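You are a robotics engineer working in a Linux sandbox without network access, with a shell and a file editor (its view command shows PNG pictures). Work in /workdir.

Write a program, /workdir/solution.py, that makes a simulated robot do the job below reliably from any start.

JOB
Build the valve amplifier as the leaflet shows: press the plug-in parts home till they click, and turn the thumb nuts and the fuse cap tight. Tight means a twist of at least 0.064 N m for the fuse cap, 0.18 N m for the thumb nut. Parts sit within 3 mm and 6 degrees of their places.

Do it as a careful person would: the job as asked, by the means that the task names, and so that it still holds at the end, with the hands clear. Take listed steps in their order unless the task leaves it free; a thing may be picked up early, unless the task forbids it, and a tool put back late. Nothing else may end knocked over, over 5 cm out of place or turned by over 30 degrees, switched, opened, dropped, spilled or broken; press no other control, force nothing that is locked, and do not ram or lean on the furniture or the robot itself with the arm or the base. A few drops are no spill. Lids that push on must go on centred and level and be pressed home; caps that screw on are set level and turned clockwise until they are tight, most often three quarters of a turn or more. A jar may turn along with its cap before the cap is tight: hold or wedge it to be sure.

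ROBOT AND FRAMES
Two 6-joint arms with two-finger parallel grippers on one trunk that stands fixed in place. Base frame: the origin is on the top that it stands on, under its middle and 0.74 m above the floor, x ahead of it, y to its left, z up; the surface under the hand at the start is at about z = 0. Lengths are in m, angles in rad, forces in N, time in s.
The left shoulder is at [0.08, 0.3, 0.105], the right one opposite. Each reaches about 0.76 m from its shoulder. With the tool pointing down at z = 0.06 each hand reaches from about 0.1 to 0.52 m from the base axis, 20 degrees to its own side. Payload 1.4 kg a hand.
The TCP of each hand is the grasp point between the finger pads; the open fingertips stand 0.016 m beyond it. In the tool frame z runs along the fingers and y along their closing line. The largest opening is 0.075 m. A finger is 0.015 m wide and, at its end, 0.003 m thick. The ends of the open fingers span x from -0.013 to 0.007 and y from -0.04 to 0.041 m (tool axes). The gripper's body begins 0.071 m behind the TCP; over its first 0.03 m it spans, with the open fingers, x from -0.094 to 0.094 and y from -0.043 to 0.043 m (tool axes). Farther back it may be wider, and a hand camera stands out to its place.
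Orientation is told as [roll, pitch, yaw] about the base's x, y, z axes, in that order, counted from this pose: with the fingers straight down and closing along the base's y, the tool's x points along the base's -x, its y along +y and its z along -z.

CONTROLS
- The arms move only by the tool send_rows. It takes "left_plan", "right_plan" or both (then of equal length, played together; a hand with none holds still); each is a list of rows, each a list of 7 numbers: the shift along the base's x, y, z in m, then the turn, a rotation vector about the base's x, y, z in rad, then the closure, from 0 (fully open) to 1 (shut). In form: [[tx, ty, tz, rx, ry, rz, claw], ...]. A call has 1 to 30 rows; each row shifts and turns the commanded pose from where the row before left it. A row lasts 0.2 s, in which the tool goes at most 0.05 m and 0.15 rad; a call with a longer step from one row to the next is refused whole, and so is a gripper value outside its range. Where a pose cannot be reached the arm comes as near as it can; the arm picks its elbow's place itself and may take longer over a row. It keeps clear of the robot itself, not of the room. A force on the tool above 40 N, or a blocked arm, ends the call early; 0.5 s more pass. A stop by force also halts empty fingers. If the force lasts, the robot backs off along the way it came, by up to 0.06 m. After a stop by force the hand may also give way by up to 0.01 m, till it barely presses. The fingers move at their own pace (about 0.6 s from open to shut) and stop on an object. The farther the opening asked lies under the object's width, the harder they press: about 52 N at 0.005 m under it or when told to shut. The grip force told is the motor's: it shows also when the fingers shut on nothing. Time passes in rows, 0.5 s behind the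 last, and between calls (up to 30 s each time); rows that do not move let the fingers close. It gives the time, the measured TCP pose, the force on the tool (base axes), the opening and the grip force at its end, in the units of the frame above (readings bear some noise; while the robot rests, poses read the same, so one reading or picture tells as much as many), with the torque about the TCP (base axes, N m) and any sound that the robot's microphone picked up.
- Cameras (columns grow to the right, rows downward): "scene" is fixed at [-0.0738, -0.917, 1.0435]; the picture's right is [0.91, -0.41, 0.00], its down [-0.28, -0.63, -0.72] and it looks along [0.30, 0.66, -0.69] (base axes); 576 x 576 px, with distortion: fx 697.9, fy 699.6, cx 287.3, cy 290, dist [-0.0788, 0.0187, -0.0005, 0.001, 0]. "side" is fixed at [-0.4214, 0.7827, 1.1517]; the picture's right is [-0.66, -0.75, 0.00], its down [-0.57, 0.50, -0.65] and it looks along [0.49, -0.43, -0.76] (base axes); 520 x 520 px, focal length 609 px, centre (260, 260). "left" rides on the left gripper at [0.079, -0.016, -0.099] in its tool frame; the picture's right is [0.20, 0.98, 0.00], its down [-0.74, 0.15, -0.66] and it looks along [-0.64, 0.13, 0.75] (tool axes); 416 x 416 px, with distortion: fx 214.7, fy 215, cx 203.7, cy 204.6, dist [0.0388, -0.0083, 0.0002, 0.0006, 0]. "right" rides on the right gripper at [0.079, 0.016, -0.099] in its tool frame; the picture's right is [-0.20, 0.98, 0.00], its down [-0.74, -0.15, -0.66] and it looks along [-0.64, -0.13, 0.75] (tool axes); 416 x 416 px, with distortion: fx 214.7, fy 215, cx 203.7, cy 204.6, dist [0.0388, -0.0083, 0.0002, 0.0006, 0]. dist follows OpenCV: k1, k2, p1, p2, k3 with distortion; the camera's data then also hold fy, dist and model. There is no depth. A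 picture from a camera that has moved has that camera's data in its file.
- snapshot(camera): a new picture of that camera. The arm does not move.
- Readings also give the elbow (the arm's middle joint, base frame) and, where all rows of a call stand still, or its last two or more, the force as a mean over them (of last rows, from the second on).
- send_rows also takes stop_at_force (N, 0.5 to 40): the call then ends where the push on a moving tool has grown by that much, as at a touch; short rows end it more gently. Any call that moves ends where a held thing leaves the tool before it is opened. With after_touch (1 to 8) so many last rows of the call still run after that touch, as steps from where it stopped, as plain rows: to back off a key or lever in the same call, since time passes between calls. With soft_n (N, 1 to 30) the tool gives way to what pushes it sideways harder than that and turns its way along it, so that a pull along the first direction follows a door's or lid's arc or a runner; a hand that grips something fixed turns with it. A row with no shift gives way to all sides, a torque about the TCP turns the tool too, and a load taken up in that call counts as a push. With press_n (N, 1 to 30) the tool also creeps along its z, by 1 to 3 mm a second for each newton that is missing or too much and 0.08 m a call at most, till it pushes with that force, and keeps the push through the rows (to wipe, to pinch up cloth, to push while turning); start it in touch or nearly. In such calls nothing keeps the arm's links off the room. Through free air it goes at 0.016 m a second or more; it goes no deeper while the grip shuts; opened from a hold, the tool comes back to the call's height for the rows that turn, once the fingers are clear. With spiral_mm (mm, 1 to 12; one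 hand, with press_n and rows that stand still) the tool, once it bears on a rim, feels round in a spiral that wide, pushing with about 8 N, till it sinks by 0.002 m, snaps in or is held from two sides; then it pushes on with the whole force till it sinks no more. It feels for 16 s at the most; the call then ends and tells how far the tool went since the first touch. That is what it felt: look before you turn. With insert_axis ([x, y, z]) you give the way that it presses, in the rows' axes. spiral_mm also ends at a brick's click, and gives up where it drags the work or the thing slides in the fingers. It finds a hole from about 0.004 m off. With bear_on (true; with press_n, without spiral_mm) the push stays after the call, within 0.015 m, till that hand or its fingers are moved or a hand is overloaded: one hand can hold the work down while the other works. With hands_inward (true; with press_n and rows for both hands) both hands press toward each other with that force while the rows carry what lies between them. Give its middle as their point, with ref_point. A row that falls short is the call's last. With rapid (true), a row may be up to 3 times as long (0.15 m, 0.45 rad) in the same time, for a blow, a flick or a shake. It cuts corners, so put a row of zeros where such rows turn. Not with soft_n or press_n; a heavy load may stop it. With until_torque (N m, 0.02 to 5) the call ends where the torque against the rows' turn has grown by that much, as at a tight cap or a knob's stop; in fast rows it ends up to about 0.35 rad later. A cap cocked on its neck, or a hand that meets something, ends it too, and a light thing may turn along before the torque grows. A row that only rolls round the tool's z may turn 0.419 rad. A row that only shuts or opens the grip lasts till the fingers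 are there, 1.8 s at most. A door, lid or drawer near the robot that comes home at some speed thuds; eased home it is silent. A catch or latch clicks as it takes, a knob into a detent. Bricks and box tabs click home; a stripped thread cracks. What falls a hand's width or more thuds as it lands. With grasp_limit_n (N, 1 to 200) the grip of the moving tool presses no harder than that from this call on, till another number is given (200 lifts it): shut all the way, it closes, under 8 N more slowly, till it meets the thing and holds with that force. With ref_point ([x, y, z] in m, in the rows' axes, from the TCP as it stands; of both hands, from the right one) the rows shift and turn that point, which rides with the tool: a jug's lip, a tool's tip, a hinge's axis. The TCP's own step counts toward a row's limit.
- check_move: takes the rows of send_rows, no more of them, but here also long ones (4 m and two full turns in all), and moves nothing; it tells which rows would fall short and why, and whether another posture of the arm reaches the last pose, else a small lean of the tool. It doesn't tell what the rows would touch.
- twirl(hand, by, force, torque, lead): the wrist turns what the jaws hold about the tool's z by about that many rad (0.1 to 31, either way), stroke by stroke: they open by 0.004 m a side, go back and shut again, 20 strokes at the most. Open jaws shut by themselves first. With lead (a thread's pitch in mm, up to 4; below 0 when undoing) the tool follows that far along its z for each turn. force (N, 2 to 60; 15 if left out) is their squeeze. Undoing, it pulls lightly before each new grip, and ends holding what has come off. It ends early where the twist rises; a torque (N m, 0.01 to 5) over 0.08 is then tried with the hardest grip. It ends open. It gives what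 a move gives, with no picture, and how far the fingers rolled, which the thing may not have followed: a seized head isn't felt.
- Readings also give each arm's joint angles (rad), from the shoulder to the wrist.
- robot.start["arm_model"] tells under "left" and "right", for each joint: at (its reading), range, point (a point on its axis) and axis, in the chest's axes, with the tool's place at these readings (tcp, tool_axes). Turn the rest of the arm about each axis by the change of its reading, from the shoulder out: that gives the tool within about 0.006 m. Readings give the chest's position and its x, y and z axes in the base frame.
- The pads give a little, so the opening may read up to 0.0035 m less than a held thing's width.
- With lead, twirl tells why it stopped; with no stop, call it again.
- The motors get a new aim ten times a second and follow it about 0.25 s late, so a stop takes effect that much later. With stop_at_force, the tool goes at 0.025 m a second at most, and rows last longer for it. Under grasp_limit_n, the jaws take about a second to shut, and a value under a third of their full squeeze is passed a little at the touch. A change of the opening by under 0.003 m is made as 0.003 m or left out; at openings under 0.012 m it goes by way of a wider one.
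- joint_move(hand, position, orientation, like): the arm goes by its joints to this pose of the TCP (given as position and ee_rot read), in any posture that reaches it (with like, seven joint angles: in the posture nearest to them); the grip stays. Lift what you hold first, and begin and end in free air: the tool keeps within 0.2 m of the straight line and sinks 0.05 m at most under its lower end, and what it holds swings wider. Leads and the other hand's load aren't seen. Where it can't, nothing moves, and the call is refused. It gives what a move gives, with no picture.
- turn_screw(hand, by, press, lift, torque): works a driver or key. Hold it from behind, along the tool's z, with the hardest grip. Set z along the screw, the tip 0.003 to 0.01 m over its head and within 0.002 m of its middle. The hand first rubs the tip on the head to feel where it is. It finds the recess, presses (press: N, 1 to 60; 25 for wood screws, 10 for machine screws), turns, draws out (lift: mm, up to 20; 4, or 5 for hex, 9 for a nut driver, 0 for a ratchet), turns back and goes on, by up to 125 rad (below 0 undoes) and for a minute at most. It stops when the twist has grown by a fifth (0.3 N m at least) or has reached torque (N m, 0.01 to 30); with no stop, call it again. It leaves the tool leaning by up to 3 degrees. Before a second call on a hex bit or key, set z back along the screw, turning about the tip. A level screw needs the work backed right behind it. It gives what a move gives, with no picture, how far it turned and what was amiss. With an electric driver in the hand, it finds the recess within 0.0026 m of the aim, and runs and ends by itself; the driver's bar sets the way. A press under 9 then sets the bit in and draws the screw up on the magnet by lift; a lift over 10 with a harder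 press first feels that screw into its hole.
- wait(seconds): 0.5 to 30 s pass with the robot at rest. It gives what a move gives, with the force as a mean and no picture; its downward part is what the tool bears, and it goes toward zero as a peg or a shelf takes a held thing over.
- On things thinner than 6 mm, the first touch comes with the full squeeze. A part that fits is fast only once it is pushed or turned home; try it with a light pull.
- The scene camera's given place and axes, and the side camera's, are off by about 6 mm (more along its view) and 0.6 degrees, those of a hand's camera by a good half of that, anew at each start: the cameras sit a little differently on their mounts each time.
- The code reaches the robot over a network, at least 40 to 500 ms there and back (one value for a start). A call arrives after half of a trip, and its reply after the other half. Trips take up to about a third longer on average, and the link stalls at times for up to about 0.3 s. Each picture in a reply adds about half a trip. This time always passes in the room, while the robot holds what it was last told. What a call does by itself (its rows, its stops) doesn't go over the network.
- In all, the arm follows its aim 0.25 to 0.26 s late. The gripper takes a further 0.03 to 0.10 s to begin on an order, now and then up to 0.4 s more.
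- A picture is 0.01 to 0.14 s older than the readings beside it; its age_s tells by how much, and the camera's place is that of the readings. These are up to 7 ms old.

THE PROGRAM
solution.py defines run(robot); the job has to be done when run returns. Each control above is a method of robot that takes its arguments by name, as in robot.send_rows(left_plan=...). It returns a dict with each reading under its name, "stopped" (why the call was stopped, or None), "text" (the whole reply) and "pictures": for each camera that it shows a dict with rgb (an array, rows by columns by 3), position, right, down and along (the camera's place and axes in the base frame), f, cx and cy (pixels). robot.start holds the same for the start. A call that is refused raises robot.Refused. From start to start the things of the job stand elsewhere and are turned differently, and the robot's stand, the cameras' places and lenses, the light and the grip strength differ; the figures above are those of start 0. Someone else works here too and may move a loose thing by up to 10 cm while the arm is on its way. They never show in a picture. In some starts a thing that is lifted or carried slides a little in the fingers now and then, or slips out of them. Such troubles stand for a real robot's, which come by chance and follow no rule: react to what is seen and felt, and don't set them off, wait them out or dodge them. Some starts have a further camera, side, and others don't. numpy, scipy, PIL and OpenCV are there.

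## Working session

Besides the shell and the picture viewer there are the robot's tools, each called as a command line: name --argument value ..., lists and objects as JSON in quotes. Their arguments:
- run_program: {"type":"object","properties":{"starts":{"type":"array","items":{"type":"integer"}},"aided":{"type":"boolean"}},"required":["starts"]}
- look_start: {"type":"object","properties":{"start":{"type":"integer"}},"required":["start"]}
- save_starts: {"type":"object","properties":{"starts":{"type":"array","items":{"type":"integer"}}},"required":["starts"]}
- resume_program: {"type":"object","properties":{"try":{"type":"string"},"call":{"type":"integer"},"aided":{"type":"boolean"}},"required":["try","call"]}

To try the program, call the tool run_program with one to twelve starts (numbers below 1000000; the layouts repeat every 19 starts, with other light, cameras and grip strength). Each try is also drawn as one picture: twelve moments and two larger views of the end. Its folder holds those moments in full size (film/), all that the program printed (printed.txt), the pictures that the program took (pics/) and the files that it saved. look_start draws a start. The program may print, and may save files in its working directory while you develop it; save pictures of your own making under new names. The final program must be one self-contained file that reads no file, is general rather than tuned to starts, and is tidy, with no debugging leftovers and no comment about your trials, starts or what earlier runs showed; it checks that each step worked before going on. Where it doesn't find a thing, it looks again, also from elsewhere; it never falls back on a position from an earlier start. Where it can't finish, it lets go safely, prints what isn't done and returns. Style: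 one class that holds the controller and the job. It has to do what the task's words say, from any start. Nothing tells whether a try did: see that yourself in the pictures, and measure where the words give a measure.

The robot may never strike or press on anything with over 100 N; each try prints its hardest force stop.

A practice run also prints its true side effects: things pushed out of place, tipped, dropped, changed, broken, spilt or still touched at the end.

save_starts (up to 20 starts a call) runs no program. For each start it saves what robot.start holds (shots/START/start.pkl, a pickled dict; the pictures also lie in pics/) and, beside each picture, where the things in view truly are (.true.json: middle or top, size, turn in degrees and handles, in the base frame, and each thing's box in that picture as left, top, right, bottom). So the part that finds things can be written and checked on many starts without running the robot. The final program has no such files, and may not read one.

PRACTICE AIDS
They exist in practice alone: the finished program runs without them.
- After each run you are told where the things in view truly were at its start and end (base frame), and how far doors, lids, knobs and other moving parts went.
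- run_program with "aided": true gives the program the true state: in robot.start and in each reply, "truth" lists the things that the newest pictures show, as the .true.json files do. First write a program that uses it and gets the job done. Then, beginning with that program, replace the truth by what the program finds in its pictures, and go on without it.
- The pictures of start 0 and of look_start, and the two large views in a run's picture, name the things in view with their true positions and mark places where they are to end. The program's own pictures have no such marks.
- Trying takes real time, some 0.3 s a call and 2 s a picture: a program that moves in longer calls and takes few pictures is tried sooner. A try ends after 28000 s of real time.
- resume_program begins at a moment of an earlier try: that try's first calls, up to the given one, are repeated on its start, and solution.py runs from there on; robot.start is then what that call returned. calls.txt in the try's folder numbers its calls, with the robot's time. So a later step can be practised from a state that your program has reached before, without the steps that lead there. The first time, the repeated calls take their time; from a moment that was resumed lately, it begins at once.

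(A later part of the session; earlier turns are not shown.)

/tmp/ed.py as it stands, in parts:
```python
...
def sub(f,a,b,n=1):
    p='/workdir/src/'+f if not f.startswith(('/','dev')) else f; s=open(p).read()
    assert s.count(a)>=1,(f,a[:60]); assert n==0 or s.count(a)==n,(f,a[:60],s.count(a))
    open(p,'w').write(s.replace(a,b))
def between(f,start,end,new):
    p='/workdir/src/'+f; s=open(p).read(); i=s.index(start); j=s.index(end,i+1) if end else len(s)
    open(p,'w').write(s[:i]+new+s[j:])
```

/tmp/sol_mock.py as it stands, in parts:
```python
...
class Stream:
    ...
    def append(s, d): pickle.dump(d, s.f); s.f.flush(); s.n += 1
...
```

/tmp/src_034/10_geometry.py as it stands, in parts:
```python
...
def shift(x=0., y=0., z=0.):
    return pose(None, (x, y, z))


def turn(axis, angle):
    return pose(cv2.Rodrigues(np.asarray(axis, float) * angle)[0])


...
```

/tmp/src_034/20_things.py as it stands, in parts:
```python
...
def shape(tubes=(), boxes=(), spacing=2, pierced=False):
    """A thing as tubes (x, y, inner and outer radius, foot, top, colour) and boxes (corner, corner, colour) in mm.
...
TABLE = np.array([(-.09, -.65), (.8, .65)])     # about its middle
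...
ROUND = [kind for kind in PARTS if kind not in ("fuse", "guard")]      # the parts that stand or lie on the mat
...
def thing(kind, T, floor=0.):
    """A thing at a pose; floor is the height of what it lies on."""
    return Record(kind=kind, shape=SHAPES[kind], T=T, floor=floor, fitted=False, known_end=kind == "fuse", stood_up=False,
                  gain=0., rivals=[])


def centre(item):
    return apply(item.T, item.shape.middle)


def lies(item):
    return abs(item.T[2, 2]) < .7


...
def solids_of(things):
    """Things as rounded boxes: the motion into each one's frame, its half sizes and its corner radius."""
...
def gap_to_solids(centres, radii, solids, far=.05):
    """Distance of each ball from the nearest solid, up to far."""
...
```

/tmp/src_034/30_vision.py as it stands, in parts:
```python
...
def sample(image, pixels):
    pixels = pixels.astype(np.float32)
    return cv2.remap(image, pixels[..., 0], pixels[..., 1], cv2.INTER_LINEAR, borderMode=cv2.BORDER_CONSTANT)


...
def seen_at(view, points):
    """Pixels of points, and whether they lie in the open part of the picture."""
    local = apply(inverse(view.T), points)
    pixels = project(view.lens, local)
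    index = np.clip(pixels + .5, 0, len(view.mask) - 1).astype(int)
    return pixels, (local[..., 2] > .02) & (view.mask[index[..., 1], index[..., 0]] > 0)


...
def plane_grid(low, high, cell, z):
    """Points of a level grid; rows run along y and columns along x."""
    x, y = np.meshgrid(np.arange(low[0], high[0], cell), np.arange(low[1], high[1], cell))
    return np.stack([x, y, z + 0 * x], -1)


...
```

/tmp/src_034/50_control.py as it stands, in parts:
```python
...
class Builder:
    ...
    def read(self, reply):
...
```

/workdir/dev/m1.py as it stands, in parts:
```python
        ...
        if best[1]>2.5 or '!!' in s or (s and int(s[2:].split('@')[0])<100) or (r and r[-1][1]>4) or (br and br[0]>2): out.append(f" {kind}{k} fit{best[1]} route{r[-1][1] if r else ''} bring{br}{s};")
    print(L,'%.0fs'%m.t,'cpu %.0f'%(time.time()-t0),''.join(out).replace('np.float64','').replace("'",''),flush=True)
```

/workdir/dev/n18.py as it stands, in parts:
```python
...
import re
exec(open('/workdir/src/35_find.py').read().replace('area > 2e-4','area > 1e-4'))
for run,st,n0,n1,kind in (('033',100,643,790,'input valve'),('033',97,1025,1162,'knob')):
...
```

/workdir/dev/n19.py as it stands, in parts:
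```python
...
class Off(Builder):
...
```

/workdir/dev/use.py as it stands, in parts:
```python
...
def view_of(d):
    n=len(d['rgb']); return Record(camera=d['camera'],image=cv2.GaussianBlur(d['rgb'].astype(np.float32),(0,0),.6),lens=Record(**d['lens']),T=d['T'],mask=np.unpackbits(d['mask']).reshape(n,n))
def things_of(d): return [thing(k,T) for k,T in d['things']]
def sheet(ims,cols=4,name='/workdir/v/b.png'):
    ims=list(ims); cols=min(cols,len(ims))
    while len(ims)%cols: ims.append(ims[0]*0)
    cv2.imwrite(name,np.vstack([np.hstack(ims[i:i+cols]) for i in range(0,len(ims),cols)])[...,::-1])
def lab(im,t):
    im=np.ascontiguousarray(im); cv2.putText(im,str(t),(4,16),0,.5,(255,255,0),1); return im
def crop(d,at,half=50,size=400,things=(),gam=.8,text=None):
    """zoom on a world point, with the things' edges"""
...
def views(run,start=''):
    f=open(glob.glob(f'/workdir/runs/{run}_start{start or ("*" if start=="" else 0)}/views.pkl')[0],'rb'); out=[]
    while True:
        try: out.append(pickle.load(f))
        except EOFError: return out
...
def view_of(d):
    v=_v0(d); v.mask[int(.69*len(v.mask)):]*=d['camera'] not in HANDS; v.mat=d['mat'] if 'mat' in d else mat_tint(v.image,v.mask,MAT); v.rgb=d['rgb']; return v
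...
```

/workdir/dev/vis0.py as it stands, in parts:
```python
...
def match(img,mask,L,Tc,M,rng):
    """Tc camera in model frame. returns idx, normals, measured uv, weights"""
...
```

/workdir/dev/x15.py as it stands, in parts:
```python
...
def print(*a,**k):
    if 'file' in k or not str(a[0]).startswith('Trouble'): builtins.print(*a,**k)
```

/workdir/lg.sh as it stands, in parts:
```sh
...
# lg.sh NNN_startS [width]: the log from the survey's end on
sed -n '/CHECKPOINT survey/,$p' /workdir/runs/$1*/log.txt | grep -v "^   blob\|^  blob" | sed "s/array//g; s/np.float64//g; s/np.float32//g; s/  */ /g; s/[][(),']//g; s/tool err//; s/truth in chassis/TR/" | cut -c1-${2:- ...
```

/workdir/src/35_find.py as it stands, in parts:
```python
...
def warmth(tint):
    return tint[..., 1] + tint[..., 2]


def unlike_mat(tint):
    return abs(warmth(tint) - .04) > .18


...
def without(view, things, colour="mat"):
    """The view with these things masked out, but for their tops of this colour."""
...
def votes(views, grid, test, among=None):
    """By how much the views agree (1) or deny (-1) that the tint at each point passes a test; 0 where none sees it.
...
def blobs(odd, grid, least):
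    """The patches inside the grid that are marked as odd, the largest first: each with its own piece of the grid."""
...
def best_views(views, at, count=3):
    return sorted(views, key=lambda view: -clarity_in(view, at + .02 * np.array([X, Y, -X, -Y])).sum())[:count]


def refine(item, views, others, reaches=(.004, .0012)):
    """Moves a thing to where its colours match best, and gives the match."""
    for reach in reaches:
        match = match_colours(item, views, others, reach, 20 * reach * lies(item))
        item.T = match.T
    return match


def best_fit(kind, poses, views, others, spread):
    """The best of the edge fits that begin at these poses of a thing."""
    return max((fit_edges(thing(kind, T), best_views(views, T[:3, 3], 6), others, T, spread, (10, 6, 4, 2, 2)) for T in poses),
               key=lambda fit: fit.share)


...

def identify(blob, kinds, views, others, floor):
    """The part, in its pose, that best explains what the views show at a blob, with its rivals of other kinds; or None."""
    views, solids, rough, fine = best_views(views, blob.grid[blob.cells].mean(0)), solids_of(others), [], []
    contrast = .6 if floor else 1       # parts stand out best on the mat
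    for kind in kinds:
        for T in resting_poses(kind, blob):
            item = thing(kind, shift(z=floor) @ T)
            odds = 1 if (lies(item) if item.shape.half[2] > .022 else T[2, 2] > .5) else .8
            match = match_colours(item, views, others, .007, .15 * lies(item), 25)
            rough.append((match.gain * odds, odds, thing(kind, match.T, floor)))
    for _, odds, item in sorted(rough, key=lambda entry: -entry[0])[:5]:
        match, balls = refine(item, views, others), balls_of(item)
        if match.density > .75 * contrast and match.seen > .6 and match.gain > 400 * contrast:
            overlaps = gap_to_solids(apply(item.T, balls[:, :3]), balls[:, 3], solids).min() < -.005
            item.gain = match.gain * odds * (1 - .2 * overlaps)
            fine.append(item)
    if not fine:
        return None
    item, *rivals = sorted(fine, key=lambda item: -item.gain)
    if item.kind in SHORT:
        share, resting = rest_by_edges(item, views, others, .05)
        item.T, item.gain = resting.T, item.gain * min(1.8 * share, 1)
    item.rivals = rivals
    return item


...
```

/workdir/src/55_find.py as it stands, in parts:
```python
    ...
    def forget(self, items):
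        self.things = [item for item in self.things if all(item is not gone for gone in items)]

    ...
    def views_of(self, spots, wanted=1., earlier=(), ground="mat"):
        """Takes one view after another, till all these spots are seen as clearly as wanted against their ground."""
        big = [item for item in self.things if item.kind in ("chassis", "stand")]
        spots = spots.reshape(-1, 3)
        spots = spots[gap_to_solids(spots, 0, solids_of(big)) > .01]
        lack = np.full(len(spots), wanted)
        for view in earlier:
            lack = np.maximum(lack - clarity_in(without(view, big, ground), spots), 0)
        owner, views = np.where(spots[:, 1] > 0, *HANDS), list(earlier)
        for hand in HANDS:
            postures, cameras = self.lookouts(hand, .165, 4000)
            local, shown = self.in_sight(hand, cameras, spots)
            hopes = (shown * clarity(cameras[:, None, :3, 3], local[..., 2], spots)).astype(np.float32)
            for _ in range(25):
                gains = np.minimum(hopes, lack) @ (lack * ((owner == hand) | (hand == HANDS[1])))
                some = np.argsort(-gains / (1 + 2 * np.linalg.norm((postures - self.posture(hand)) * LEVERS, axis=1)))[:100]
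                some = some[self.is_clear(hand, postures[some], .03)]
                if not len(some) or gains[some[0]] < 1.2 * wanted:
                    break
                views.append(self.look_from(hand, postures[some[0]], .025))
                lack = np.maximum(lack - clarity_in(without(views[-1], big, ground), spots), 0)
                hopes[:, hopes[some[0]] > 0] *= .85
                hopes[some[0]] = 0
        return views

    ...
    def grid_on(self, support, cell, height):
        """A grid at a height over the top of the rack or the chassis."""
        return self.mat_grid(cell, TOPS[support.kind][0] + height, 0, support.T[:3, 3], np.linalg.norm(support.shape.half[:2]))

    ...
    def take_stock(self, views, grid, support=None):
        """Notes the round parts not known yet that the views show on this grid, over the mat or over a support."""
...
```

```bash
cd /workdir; sed "s/array//g; s/np.float64//g; s/np.float32//g; s/  */ /g; s/[][(),']//g" runs/035_start122/log.txt | grep -v "None$\|^ sight" | cut -c1-150 | grep -v "blob.* \(nut\|knob\|can\|input valve\|output valve\) " | head -n 90
```

```text
 guard 0.74 level 0.72 askew 0.72  0. 0. -0.1 -0.6 1.3 1.1 0.72 2295
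 cradle 2 0.29  0. 0. 0.3 -0.8 0.1 0.  0.49 534
 guard 0.76 level 0.66 askew 0.68  0. 0. -0.1 -0.2 1.4 14.9 0.66 2281
 cradle 2 0.29 -0. 0. 0.5 -0.1 -0.8 0.  0.54 472
 blob 380.6 300.7 2728 capacitor 3103 0
SURVEY {}
===== capacitor 1 t 1679.7
CHECKPOINT capacitor1 call 114
 fits capacitor {left: 0 0.7 right: 0 inf}
 route capacitor None inf
 ends capacitor 0.3976682486165397
 ends capacitor 0.600487022147973
 route capacitor None inf
 relay capacitor left 1.6
 locate capacitor -1.11 0.98
TROUBLE n 125 the capacitor is not where it was do_step do_step fetch relay pick_up
 guard 0.78 level 0.69 askew 0.77 -0. 0. -0.1 -0.1 1.3 1.1 0.69 1801
 cradle 2 0.29  0. 0. 0. -0.2 0. 0.  0.59 405
 guard 0.76 level 0.66 askew 0.70 -0. 0. -0.1 0. 1.5 1.5 0.66 1968
 cradle 2 0.29 0. 0. 0. 0.5 0.2 0.  0.50 430
 blob 384.1 302.  2336 capacitor 3390 0
SURVEY {}
===== capacitor 1 t 2019.4
 fits capacitor {left: 0 0.8 right: 0 inf}
 route capacitor None inf
 ends capacitor 0.2857275283076849
 ends capacitor 0.4856264018972549
 ends capacitor 0.6531567250744033
 route capacitor None inf
 relay capacitor left 5.6
 relay capacitor left 5.6
 locate capacitor 0.49 0.99
 pick fit capacitor -0. 0. 0.7 1.1 -0.1 -0.  0.20 183
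 in hand capacitor  0. 0.1 0. -0.6 0.1 -0.2 0.11 115
TROUBLE n 288 the capacitor has slid in the left hand do_step do_step fetch relay pick_up check_load
 spot capacitor 0.0 2 0
 guard 0.74 level 0.67 askew 0.68 -0. -0. -0.3 0.5 0.4 15.5 0.67 1490
 cradle 2 0.30  0. 0. 0. 0.2 -0.4 0.  0.51 383
 guard 0.75 level 0.65 askew 0.77  0.2 0.1 -0.1 -14.5 1.1 5.  0.77 1902
 cradle 2 0.30 -0. 0. 0.3 -0. 1.1 -0.  0.55 424
 blob  21.7 656.4 404 capacitor 899 -1
SURVEY {}
===== capacitor 1 t 2308.4
 fits capacitor {left: 0 0.5 right: 0 inf}
 route capacitor None inf
 relay capacitor left 0.0
 locate capacitor 0.27 1.0
 pick fit capacitor  0. 0. 0. -0.9 -1.4 0.  0.30 119
TROUBLE n 401 the left hand missed the capacitor do_step do_step fetch relay pick_up close_on
 guard 0.76 level 0.60 askew 0.61 -0. 0. -0.2 -0. 0. 3.  0.60 2079
 cradle 2 0.29  0. 0. 0.2 -0.2 -1.7 0.  0.51 479
 guard 0.77 level 0.57 askew 0.60  0. 0. -0.2 0. 0.5 2.4 0.57 2325
 cradle 2 0.30 -0. 0. -0.5 -0.4 0.8 0.  0.50 456
SURVEY {capacitor: -1}
===== capacitor 1 t 2664.6
 fits capacitor {left: 0 0.5 right: 0 inf}
 guard 0.78 level 0.70 askew 0.71 -0. -0. -0.1 0. -0.1 2.2 0.70 1522
 cradle 2 0.29  0. -0. -0.1 0.3 -0.5 0.  0.53 503
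 blob  40.7 666.8 1108 capacitor 1863 0
SURVEY {}
 route capacitor None inf
 ends capacitor 1.3125299890070274
 route capacitor None inf
 relay capacitor left 0.0
 locate capacitor 0.96 1.0
 pick fit capacitor -0. 0. 0.8 0.2 0.4 -0.3 0.51 200
 in hand capacitor -0. 1.2 -0.3 -0.1 -0.1 0.3 0.59 147
 spot capacitor 0.5 6 0
 route capacitor right 0.5
 locate capacitor 1.07 1.0
 pick fit capacitor -0. 0. -0.1 0.4 0.2 0.  0.57 200
 in hand capacitor -0.1 1.2 -1.2 2.2 -0.8 -0.7 0.46 160
 in hand capacitor -0.1 1.5 -1.1 2.6 -0.8 -1.2 0.67 160
 spare capacitor 0.04
 in hand capacitor  0.2 -1.2 0. -1.3 -0.3 0.  0.47 128
 bring capacitor 0.7
 in hand capacitor -0. -0.2 0. -2.1 -0.2 0.5 0.49 129
 in hand capacitor  0.6 2.4 -0. -0.3 -0.9 -0.9 0.46 131
set down n 655 mid -2.5 -0.6 87.9 TR None F  3.9 0.7 10.3 M  7. 12. -6. w 33.7 
2.0N 3.3 -0.9 -0.62.0N -2.8 0.2 -1.61.9N 3.9 0.8 -2.0lower n 663 mid  1. 1.8 78.8 TR None F  3.6 0.4 11.4 M  7. -4. 4. w 33.7 
felt True n 663 mid  1. 1.8 78.8 TR None F  3.6 0.4 11.4 M  7. -4. 4. w 33.7 
press 12 n 664 mid  0.8 0.3 78.8 TR None F -1.1 -0.8 7.6 M -17. -13. 10. w 33.7 
press 18 n 665 mid -0.8 -0.5 77.2 TR None F  1.9 -0.2 12.1 M -29. -11. 2. w 33.7 heard: snap
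 62.2 11.6 78.  0 162.0 0.052 0.104
```

```bash
cd /workdir; grep -h "blob.*'capacitor'" runs/034_*/log.txt runs/030_*/log.txt | sed "s/.*\] //; s/[(),']//g" | awk '{print $1"/"$3}' | sort -n | head -n 24 | tr '\n' ' '; python3 - <<'E'
exec(open('/workdir/dev/use.py').read())
V=views('035',122); ims=[]
for d in V:
    if d['n'] in (116,119,125,284,283,282,288,401,397,396,395):
        c=[t for t in things_of(d) if t.kind=='capacitor' and t.T[1,3]>.25]
        if c: ims.append(crop(d,centre(c[0]),80,320,[c[0]],text=d['n']))
D=[d for d in V if 401<d['n']<500]; VV=[view_of(d) for d in D]; at=np.array([.04,.667,.017])
for v in best_views(VV,at,3):
    d=D[[k for k,w in enumerate(VV) if w is v][0]]; ims.append(crop(d,at,60,320,text=d['n']))
sheet(ims,5)
E
```

```text
944/1106 1084/1549 1204/2385 1220/3199 1224/1445 1228/1667 1264/1948 1284/1261 1288/2582 1300/2008 1328/3001 1348/2420 1364/2146 1364/749 1412/2626 1420/2466 1436/2277 1480/2487 1500/2262 1504/1923 1516/1867 1520/1597 1532/1959 1552/2271 
```

View /workdir/v/b.png

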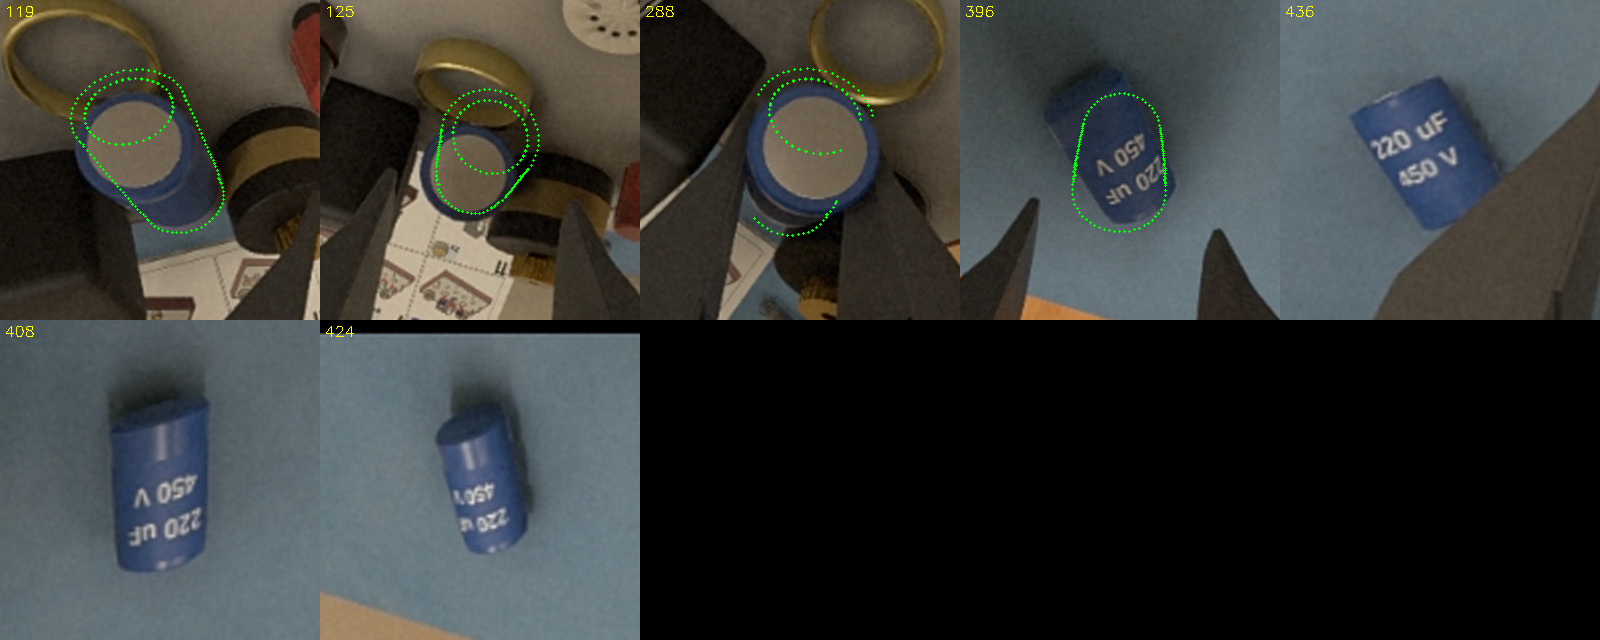

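```bash
cd /workdir; cat > dev/n24.py <<'E'
exec(open('/workdir/dev/use.py').read())
V=views('035',122); ims=[]
print([(d['n'],d['tag']) for k,d in enumerate(V) if k and d['tag']!=V[k-1]['tag']])
for n0,n1 in ((300,392),(405,500),(500,590)):
    D=[d for d in V if n0<d['n']<n1 and d['tag']=='survey']; VV=[view_of(d) for d in D]
    grid=plane_grid((-.04,.587),(.12,.747),.002,.01)
    row=[]
    for test in (unlike_mat,lambda t:unlike_mat(t)|(t[...,0]>.15), lambda t:unlike_mat(t)|(t[...,0]>.15)|(t[...,0]<-.55)):
        odd=votes(VV,grid,test); im=cv2.resize(np.uint8(127+127*odd),(300,300),interpolation=cv2.INTER_NEAREST); im=np.dstack([im]*3); im[...,0]=np.where(im[...,1]>178,255,im[...,0]); ims.append(lab(im,[int(b.area*1e6) for b in blobs(odd>.4,grid,2e-4)]))
    b=best_views(VV,np.array([.04,.667,.01]),2)
    for v in b: ims.append(cv2.resize(np.uint8(sample(v.image,seen_at(v,grid)[0])),(300,300)))
sheet(ims,5)
E
python3 dev/n24.py
```

```text
[(11, 'survey'), (117, 'capacitor'), (149, 'survey'), (269, 'capacitor'), (305, 'survey'), (396, 'capacitor'), (414, 'survey')]
```

View /workdir/v/b.png

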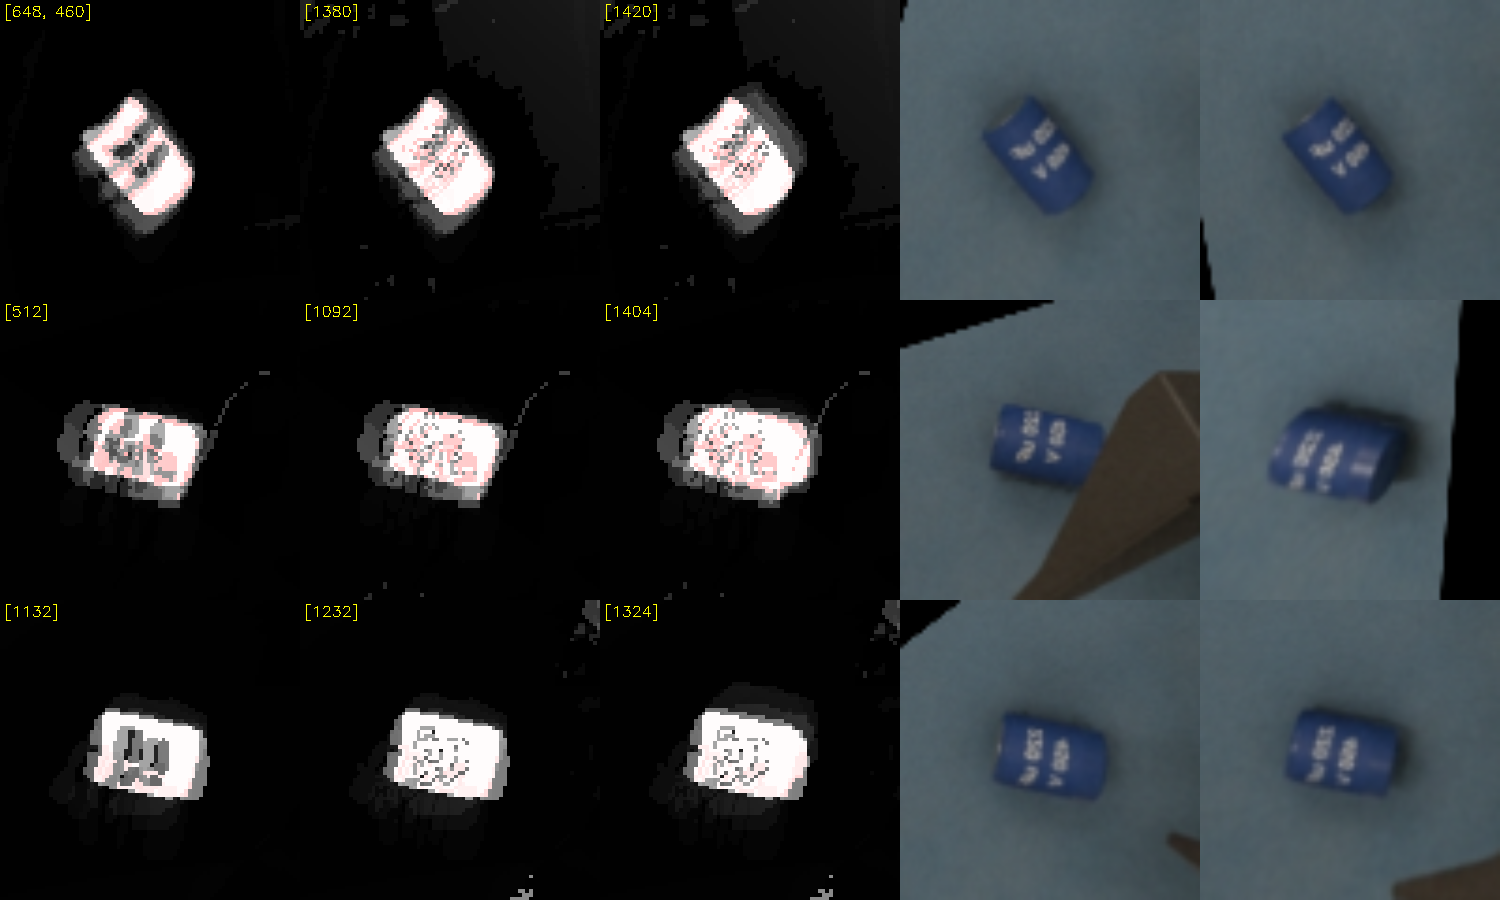

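```bash
cd /workdir; cat > dev/n24.py <<'E'
exec(open('/workdir/dev/use.py').read())
V=views('035',122); ims=[]
tests=[unlike_mat]+[lambda t,k=k:unlike_mat(t)|(t[...,1]-t[...,2]>k) for k in (.12,.15,.18)]
for n0,n1 in ((300,392),(405,500),(500,590)):
    D=[d for d in V if n0<d['n']<n1 and d['tag']=='survey']; VV=[view_of(d) for d in D]
    grid=plane_grid((-.04,.587),(.12,.747),.002,.01)
    print([[int(b.area*1e6) for b in blobs(votes(VV,grid,test)>.4,grid,2e-4)] for test in tests])
for st in (111,113,116,119,120,121):
    V=views('034',st); n=[k for k,d in enumerate(V) if d['tag']=='transformer'][0]; D=[d for d in V[:n] if d['tag']=='survey']
    TH=things_of(V[n]); room=[t for t in TH if t.kind=='room'][0]; low,high=TABLE+room.T[:2,3]+[[.03],[-.03]]; grid=plane_grid(low,high,.003,.01)
    known=[t for t in TH if t.kind not in ROUND+['room','bases']]; VV=[without(view_of(d),known) for d in D]
    far=gap_to_solids(grid,0,solids_of([t for t in TH if t.kind not in('room','bases')]))>.015
    print(st,[(int(((o:=votes(VV,grid,test))>.4)[far].sum()),len(blobs(o>.4,grid,2e-4)),round(float((o[far]>-.5).mean()),3)) for test in tests])
E
python3 dev/n24.py
```

```text
[[648, 460], [1984], [1692], [652, 492, 260]]
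[[512], [1832], [788, 512], [732, 416]]
[[1132], [1864], [1456], [1188]]
111 [(0, 18, 0.012), (0, 18, 0.012), (0, 18, 0.012), (0, 18, 0.012)]
113 [(14, 18, 0.011), (14, 18, 0.011), (14, 18, 0.011), (14, 18, 0.011)]
116 [(13, 18, 0.033), (13, 18, 0.033), (13, 18, 0.033), (13, 18, 0.033)]
119 [(377, 18, 0.012), (377, 18, 0.012), (377, 18, 0.012), (377, 18, 0.012)]
120 [(5, 18, 0.012), (5, 18, 0.012), (5, 18, 0.012), (5, 18, 0.012)]
121 [(27, 18, 0.015), (27, 18, 0.015), (27, 18, 0.015), (27, 18, 0.015)]
```

```bash
cd /workdir; python3 - <<'E'
exec(open('/workdir/dev/ed.py').read())
sub('35_find.py','''    return abs(warmth(tint) - .04) > .18
''','''    """Warmer, bluer or more violet than the mat."""
    return (abs(warmth(tint) - .04) > .18) | (tint[..., 1] - tint[..., 2] > .12)
''')
sub('35_find.py','''def identify(blob''','''def propped_up(item, views, others):
    """The pose of a part that lies on a support, as the views show it best: flat, or with its ends on something."""
    half, options = item.shape.middle[2], []
    for foot, top in itertools.product((0, .005, .01, .016), repeat=2):
        T = shift(z=(foot + top) / 2) @ item.T @ shift(z=half) @ turn(Y, math.asin((top - foot) / half / 2)) @ shift(z=-half)
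        options.append(refine(thing(item.kind, T), views, others))
    return max(options, key=lambda match: match.gain).T


def identify(blob''')
sub('35_find.py','''    item.rivals = rivals
''','''    elif floor and lies(item):
        item.T = propped_up(item, views, others)
    item.rivals = rivals
''')
E
cat > dev/n25.py <<'E'
exec(open('/workdir/dev/n19.py').read().split("if __name__")[0])
V=views('035',122); ims=[]
for n0,n1,show in ((0,114,(117,119,125)),(140,262,(269,275,281))):
    D=[d for d in V if n0<d['n']<n1]; VV=[view_of(d) for d in D]
    b=Off(D[-1]); b.forget([t for t in b.things if t.kind=='capacitor' and t.T[1,3]>.25]); t0=time.time()
    b.take_stock(VV,b.grid_on(b.chassis,.002,.01),b.chassis); it=b.things[-1]; print(it.kind,centre(it)*1e3,it.T[:3,2]*100,time.time()-t0)
    for d in V:
        if d['n'] in show: ims.append(crop(d,centre(it),70,300,[it],text=d['n']))
    for v in best_views(VV,centre(it)): ims.append(crop(D[[k for k,w in enumerate(VV) if w is v][0]],centre(it),50,300,[it]))
sheet(ims,6)
E
python3 dev/n25.py
```

```text
capacitor [377.  301.4  69.6] [-99.3 -11.6   0. ] 10.13869047164917
capacitor [382.2 300.2  69.6] [-99.1 -13.5   0. ] 8.291995286941528
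```

View /workdir/v/b.png

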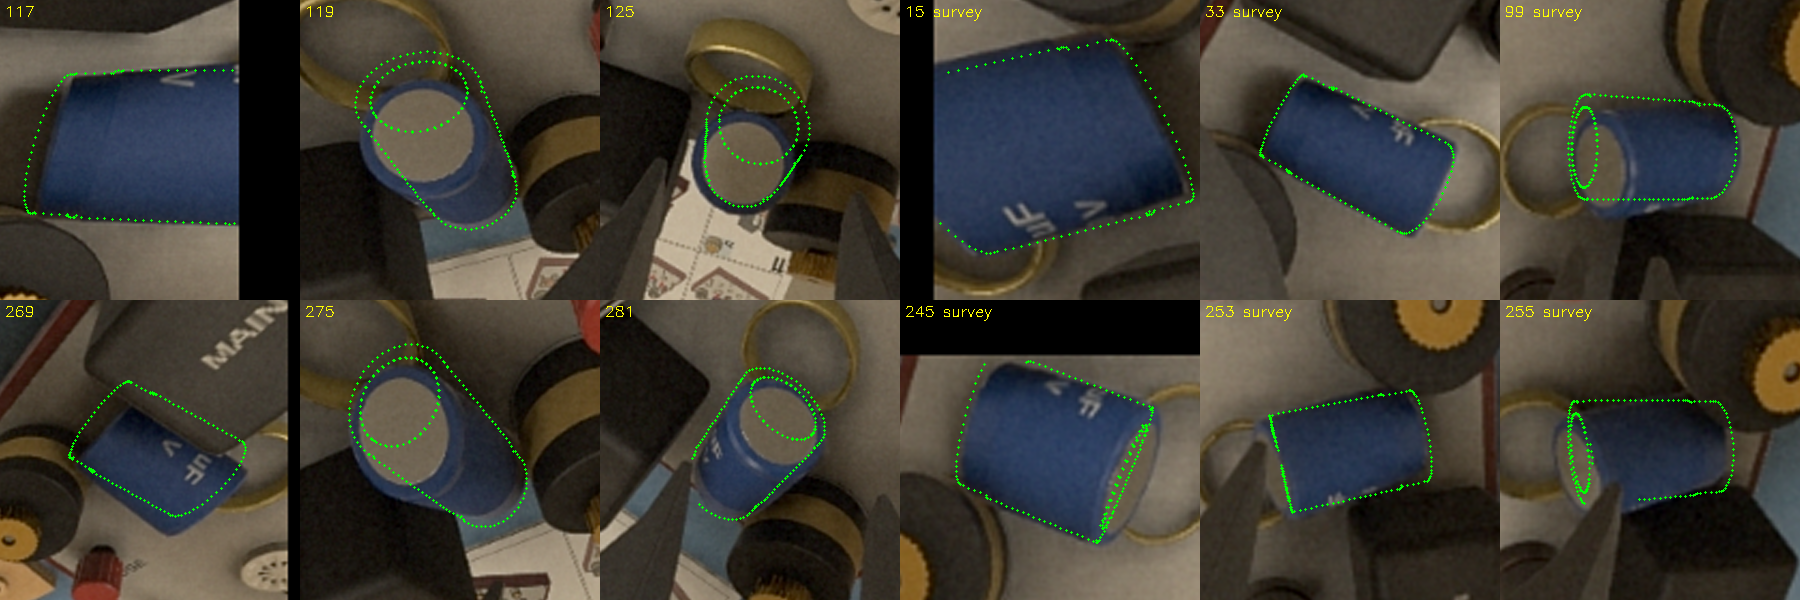

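```bash
cd /workdir; python3 - <<'E'
exec(open('/workdir/dev/ed.py').read())
between('35_find.py','def propped_up','def identify(blob','''def propped_up(item, views, others):
    """The pose of a part that lies on a support, where one of its ends or both may rest on something."""
    length = 2 * item.shape.middle[2]
    poses = [item.T @ shift(foot) @ turn(Y, math.asin((top - foot) / length))
             for foot, top in itertools.product((0, .008), repeat=2)]
    return best_fit(item.kind, poses, views, others, [.1, .1, 0, .003, .004, .004]).T


''')
sub('35_find.py','''    views, solids, rough, fine = best_views(views, blob.grid[blob.cells].mean(0)), solids_of(others), [], []
''','''    many = best_views(views, blob.grid[blob.cells].mean(0), 6)
    views, solids, rough, fine = many[:3], solids_of(others), [], []
''')
sub('35_find.py','propped_up(item, views, others)\n    item.rivals','propped_up(item, many, others)\n    item.rivals')
E
python3 dev/n25.py
```

```text
capacitor [376.7 301.2  75.7] [-95.2 -15.6  26.3] 10.250250816345215
capacitor [378.2 300.6  74.2] [-94.5 -15.4  28.9] 8.958318948745728
```

View /workdir/v/b.png

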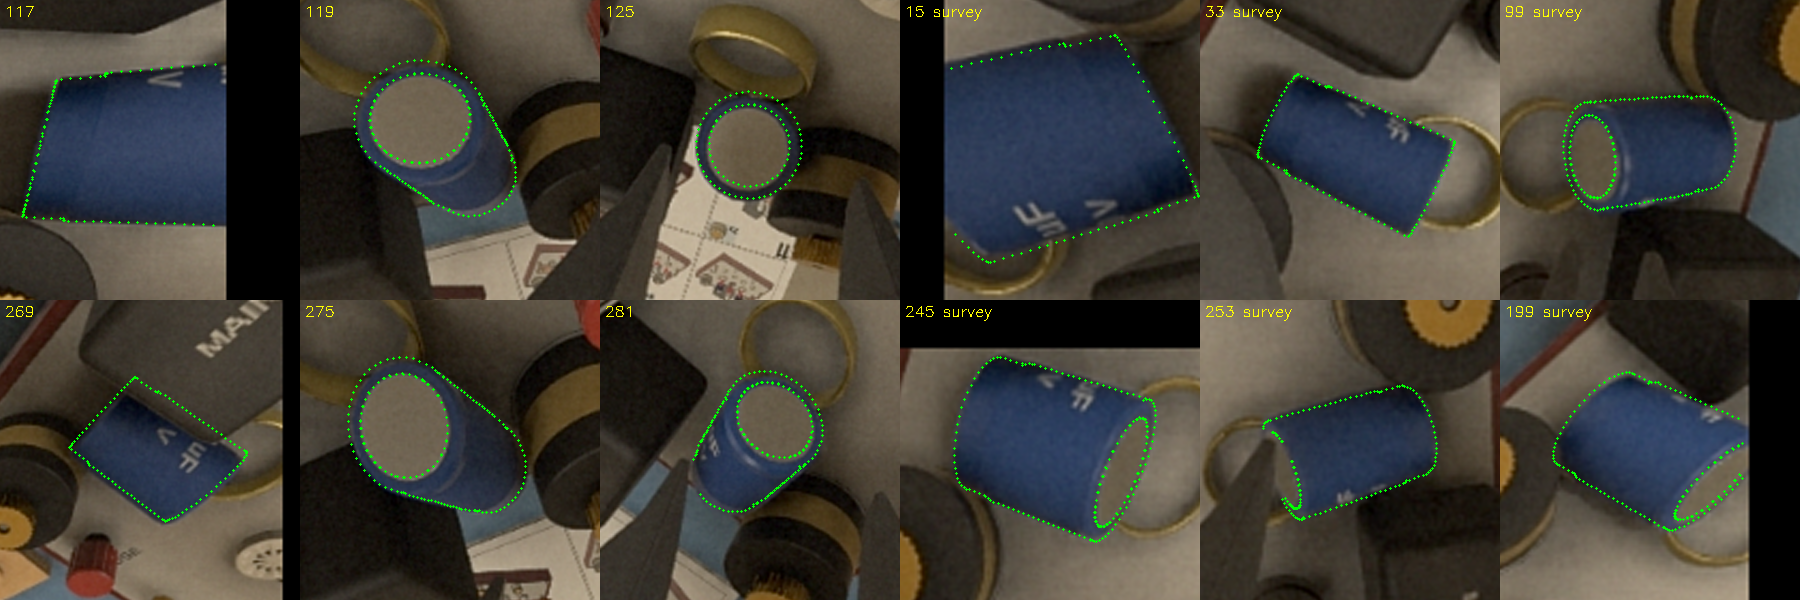

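```bash
cd /workdir && ls && cat build.sh && wc -l src/* && cat dev/m1.py && cat dev/m1.sh
```

```text
build.sh
dev
lg.sh
pics
runs
shots
solution.py
src
start0
v
#!/bin/bash
# usage: build.sh [experiment files]; without any, the final program (development hooks taken out)
cd /workdir
if [ -z "$1" ]; then cat src/*.py | grep -v '^ *self\.\(note\|trace\|slid\|stroke\)(' > solution.py; else cat src/*.py dev/devlib.py "$@" > solution.py; fi
python3 -c "import ast;ast.parse(open('/workdir/solution.py').read())" && wc -l solution.py
    14 src/00_head.py
   170 src/10_geometry.py
   184 src/20_things.py
   240 src/30_vision.py
   314 src/35_find.py
   237 src/40_plan.py
   313 src/50_control.py
   238 src/55_find.py
   340 src/60_handle.py
   223 src/70_fit.py
    69 src/80_job.py
  2342 total
# offline planning over layouts with the stand-in: m1.py layouts...
__name__='x'; exec(open('/workdir/dev/mock.py').read())
true_rest=lambda item,view,others:item.T
def fake(b):
    b.locate=lambda item,view:True; b.check_load=lambda h,v:0; b.sight=lambda h:0; b.look=lambda c:0; b.survey=b.search=lambda *a:0
    def inspect(it): it.known_end=True; return True
    b.inspect=inspect
    def feel_in(h,P): b.glide(h,b.aim_at(h,shift(z=PARTS[b.arms[h].load.kind].entry-.005)@P)); return True
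    def slide_down(h,P): b.glide(h,b.aim_at(h,shift(z=PARTS[b.arms[h].load.kind].rest)@P)); return b.height(h)
    old=b.travel
    def travel(h,goal,margin=.012,**kw):
        try: old(h,goal,margin,**kw)
        except RuntimeError:
            if os.environ.get('D'):
                a=b.arms[h]; W=max(a.width,OPEN*(1-a.claw)); print('   TRAVEL',h,margin,a.load and a.load.kind)
                for q in (b.posture(h),goal):
                    g=b.gaps(h,[q],b.surroundings(),W,b.load_balls(a.load,a.grip),b.other_balls(h))[0]; k=g.argmin(); c,r=b.balls(h,q,W,b.load_balls(a.load,a.grip))
                    d=[(round(gap_to_solids(c[k+3][None],r[k+3],solids_of([t]))[0]*1e3),t.kind) for t in b.things if t is not a.load]
                    print('     q',q.round(2).tolist(),'jm %.2f'%joint_margin(q-a.model.zero),'tcp',mm(link_frames(b.root(h),q)[6]),'gap %.1f'%(g.min()*1e3),'ball',k+3,c[k+3]*1e3,min(d))
            raise
    b.travel=travel
    b.feel_in=lambda h,P,s: slide_down(h,P)>0
for L in map(int,sys.argv[1:]):
    m=Mock(); b=Dev(m); m.b=b; b.restore(f'/workdir/dev/states/{L}.pkl'); b.things.append(thing('bases',np.eye(4))); sync(m,b); fake(b); notes=[]; b.note=lambda *a:notes.append(a); t0=time.time(); out=[]
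    for kind,k in STEPS:
        P=b.chassis.T@shift(*PARTS[kind].places[k]); notes.clear(); s=''
        try:
            h=b.fetch(kind,P); it=b.arms[h].load; b.insert(h,P)
            if PARTS[kind].fix=='screw': p=b.plan_strokes(it,P); s=' %s%d@%d'%(p.hand[0],5*len(p.tools),round(math.asin(p.lean[2,0])/DEG))
        except RuntimeError as e:
            import traceback; s=' !!'+str(e)+str([f.name for f in traceback.extract_tb(e.__traceback__)][1:]); b.checkpoint(f'fail_{L}_{kind[:3]}{k}')
            for a in b.arms.values():
                if a.load: b.forget([a.load]); a.load=None
            b.things.append(thing(kind,shift(z=PARTS[kind].seat)@P)); b.things[-1].fitted=True
            for hh in HANDS: m.q[hh]=m.cmd[hh]=PARKED[hh].copy(); m.w[hh]=OPEN; b.arms[hh].claw=0; b.read(m.out()); b.arms[hh].aim=b.arms[hh].motor
        f=notes[0][2]; best=min(f.values(),key=lambda x:x[1]); r=[n[2] for n in notes if n[0]=='route']; rl=[n[2] for n in notes if n[0] in('relay','spot')]; br=[n[2] for n in notes if n[0]=='bring']
        if rl: out.append('R'*sum(n[0]=='spot' for n in notes)+''.join('~%d'%n[2][2] for n in notes if n[0]=='spot' and n[2][2])+''.join('_%d'%(n[2]*1e3) for n in notes if n[0]=='spare' and n[2]<.04)+''.join('(%s %s)'%(n[1],n[2][1]) for n in notes if n[0]=='relay' and n[2][1]>5))
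        if best[1]>2.5 or '!!' in s or (s and int(s[2:].split('@')[0])<100) or (r and r[-1][1]>4) or (br and br[0]>2): out.append(f" {kind}{k} fit{best[1]} route{r[-1][1] if r else ''} bring{br}{s};")
    print(L,'%.0fs'%m.t,'cpu %.0f'%(time.time()-t0),''.join(out).replace('np.float64','').replace("'",''),flush=True)
cd /workdir; cp solution.py /tmp/sol_mock.py; A=(); B=(); i=0; for s in "$@"; do if (( i%2 )); then B+=($s); else A+=($s); fi; i=$((i+1)); done
export OMP_NUM_THREADS=1 OPENBLAS_NUM_THREADS=1 SOL=/tmp/sol_mock.py
python3 dev/m1.py "${A[@]}" > /tmp/o1 2>&1 & python3 dev/m1.py "${B[@]}" > /tmp/o2 2>&1; wait; cat /tmp/o1 /tmp/o2 | sort -n
```

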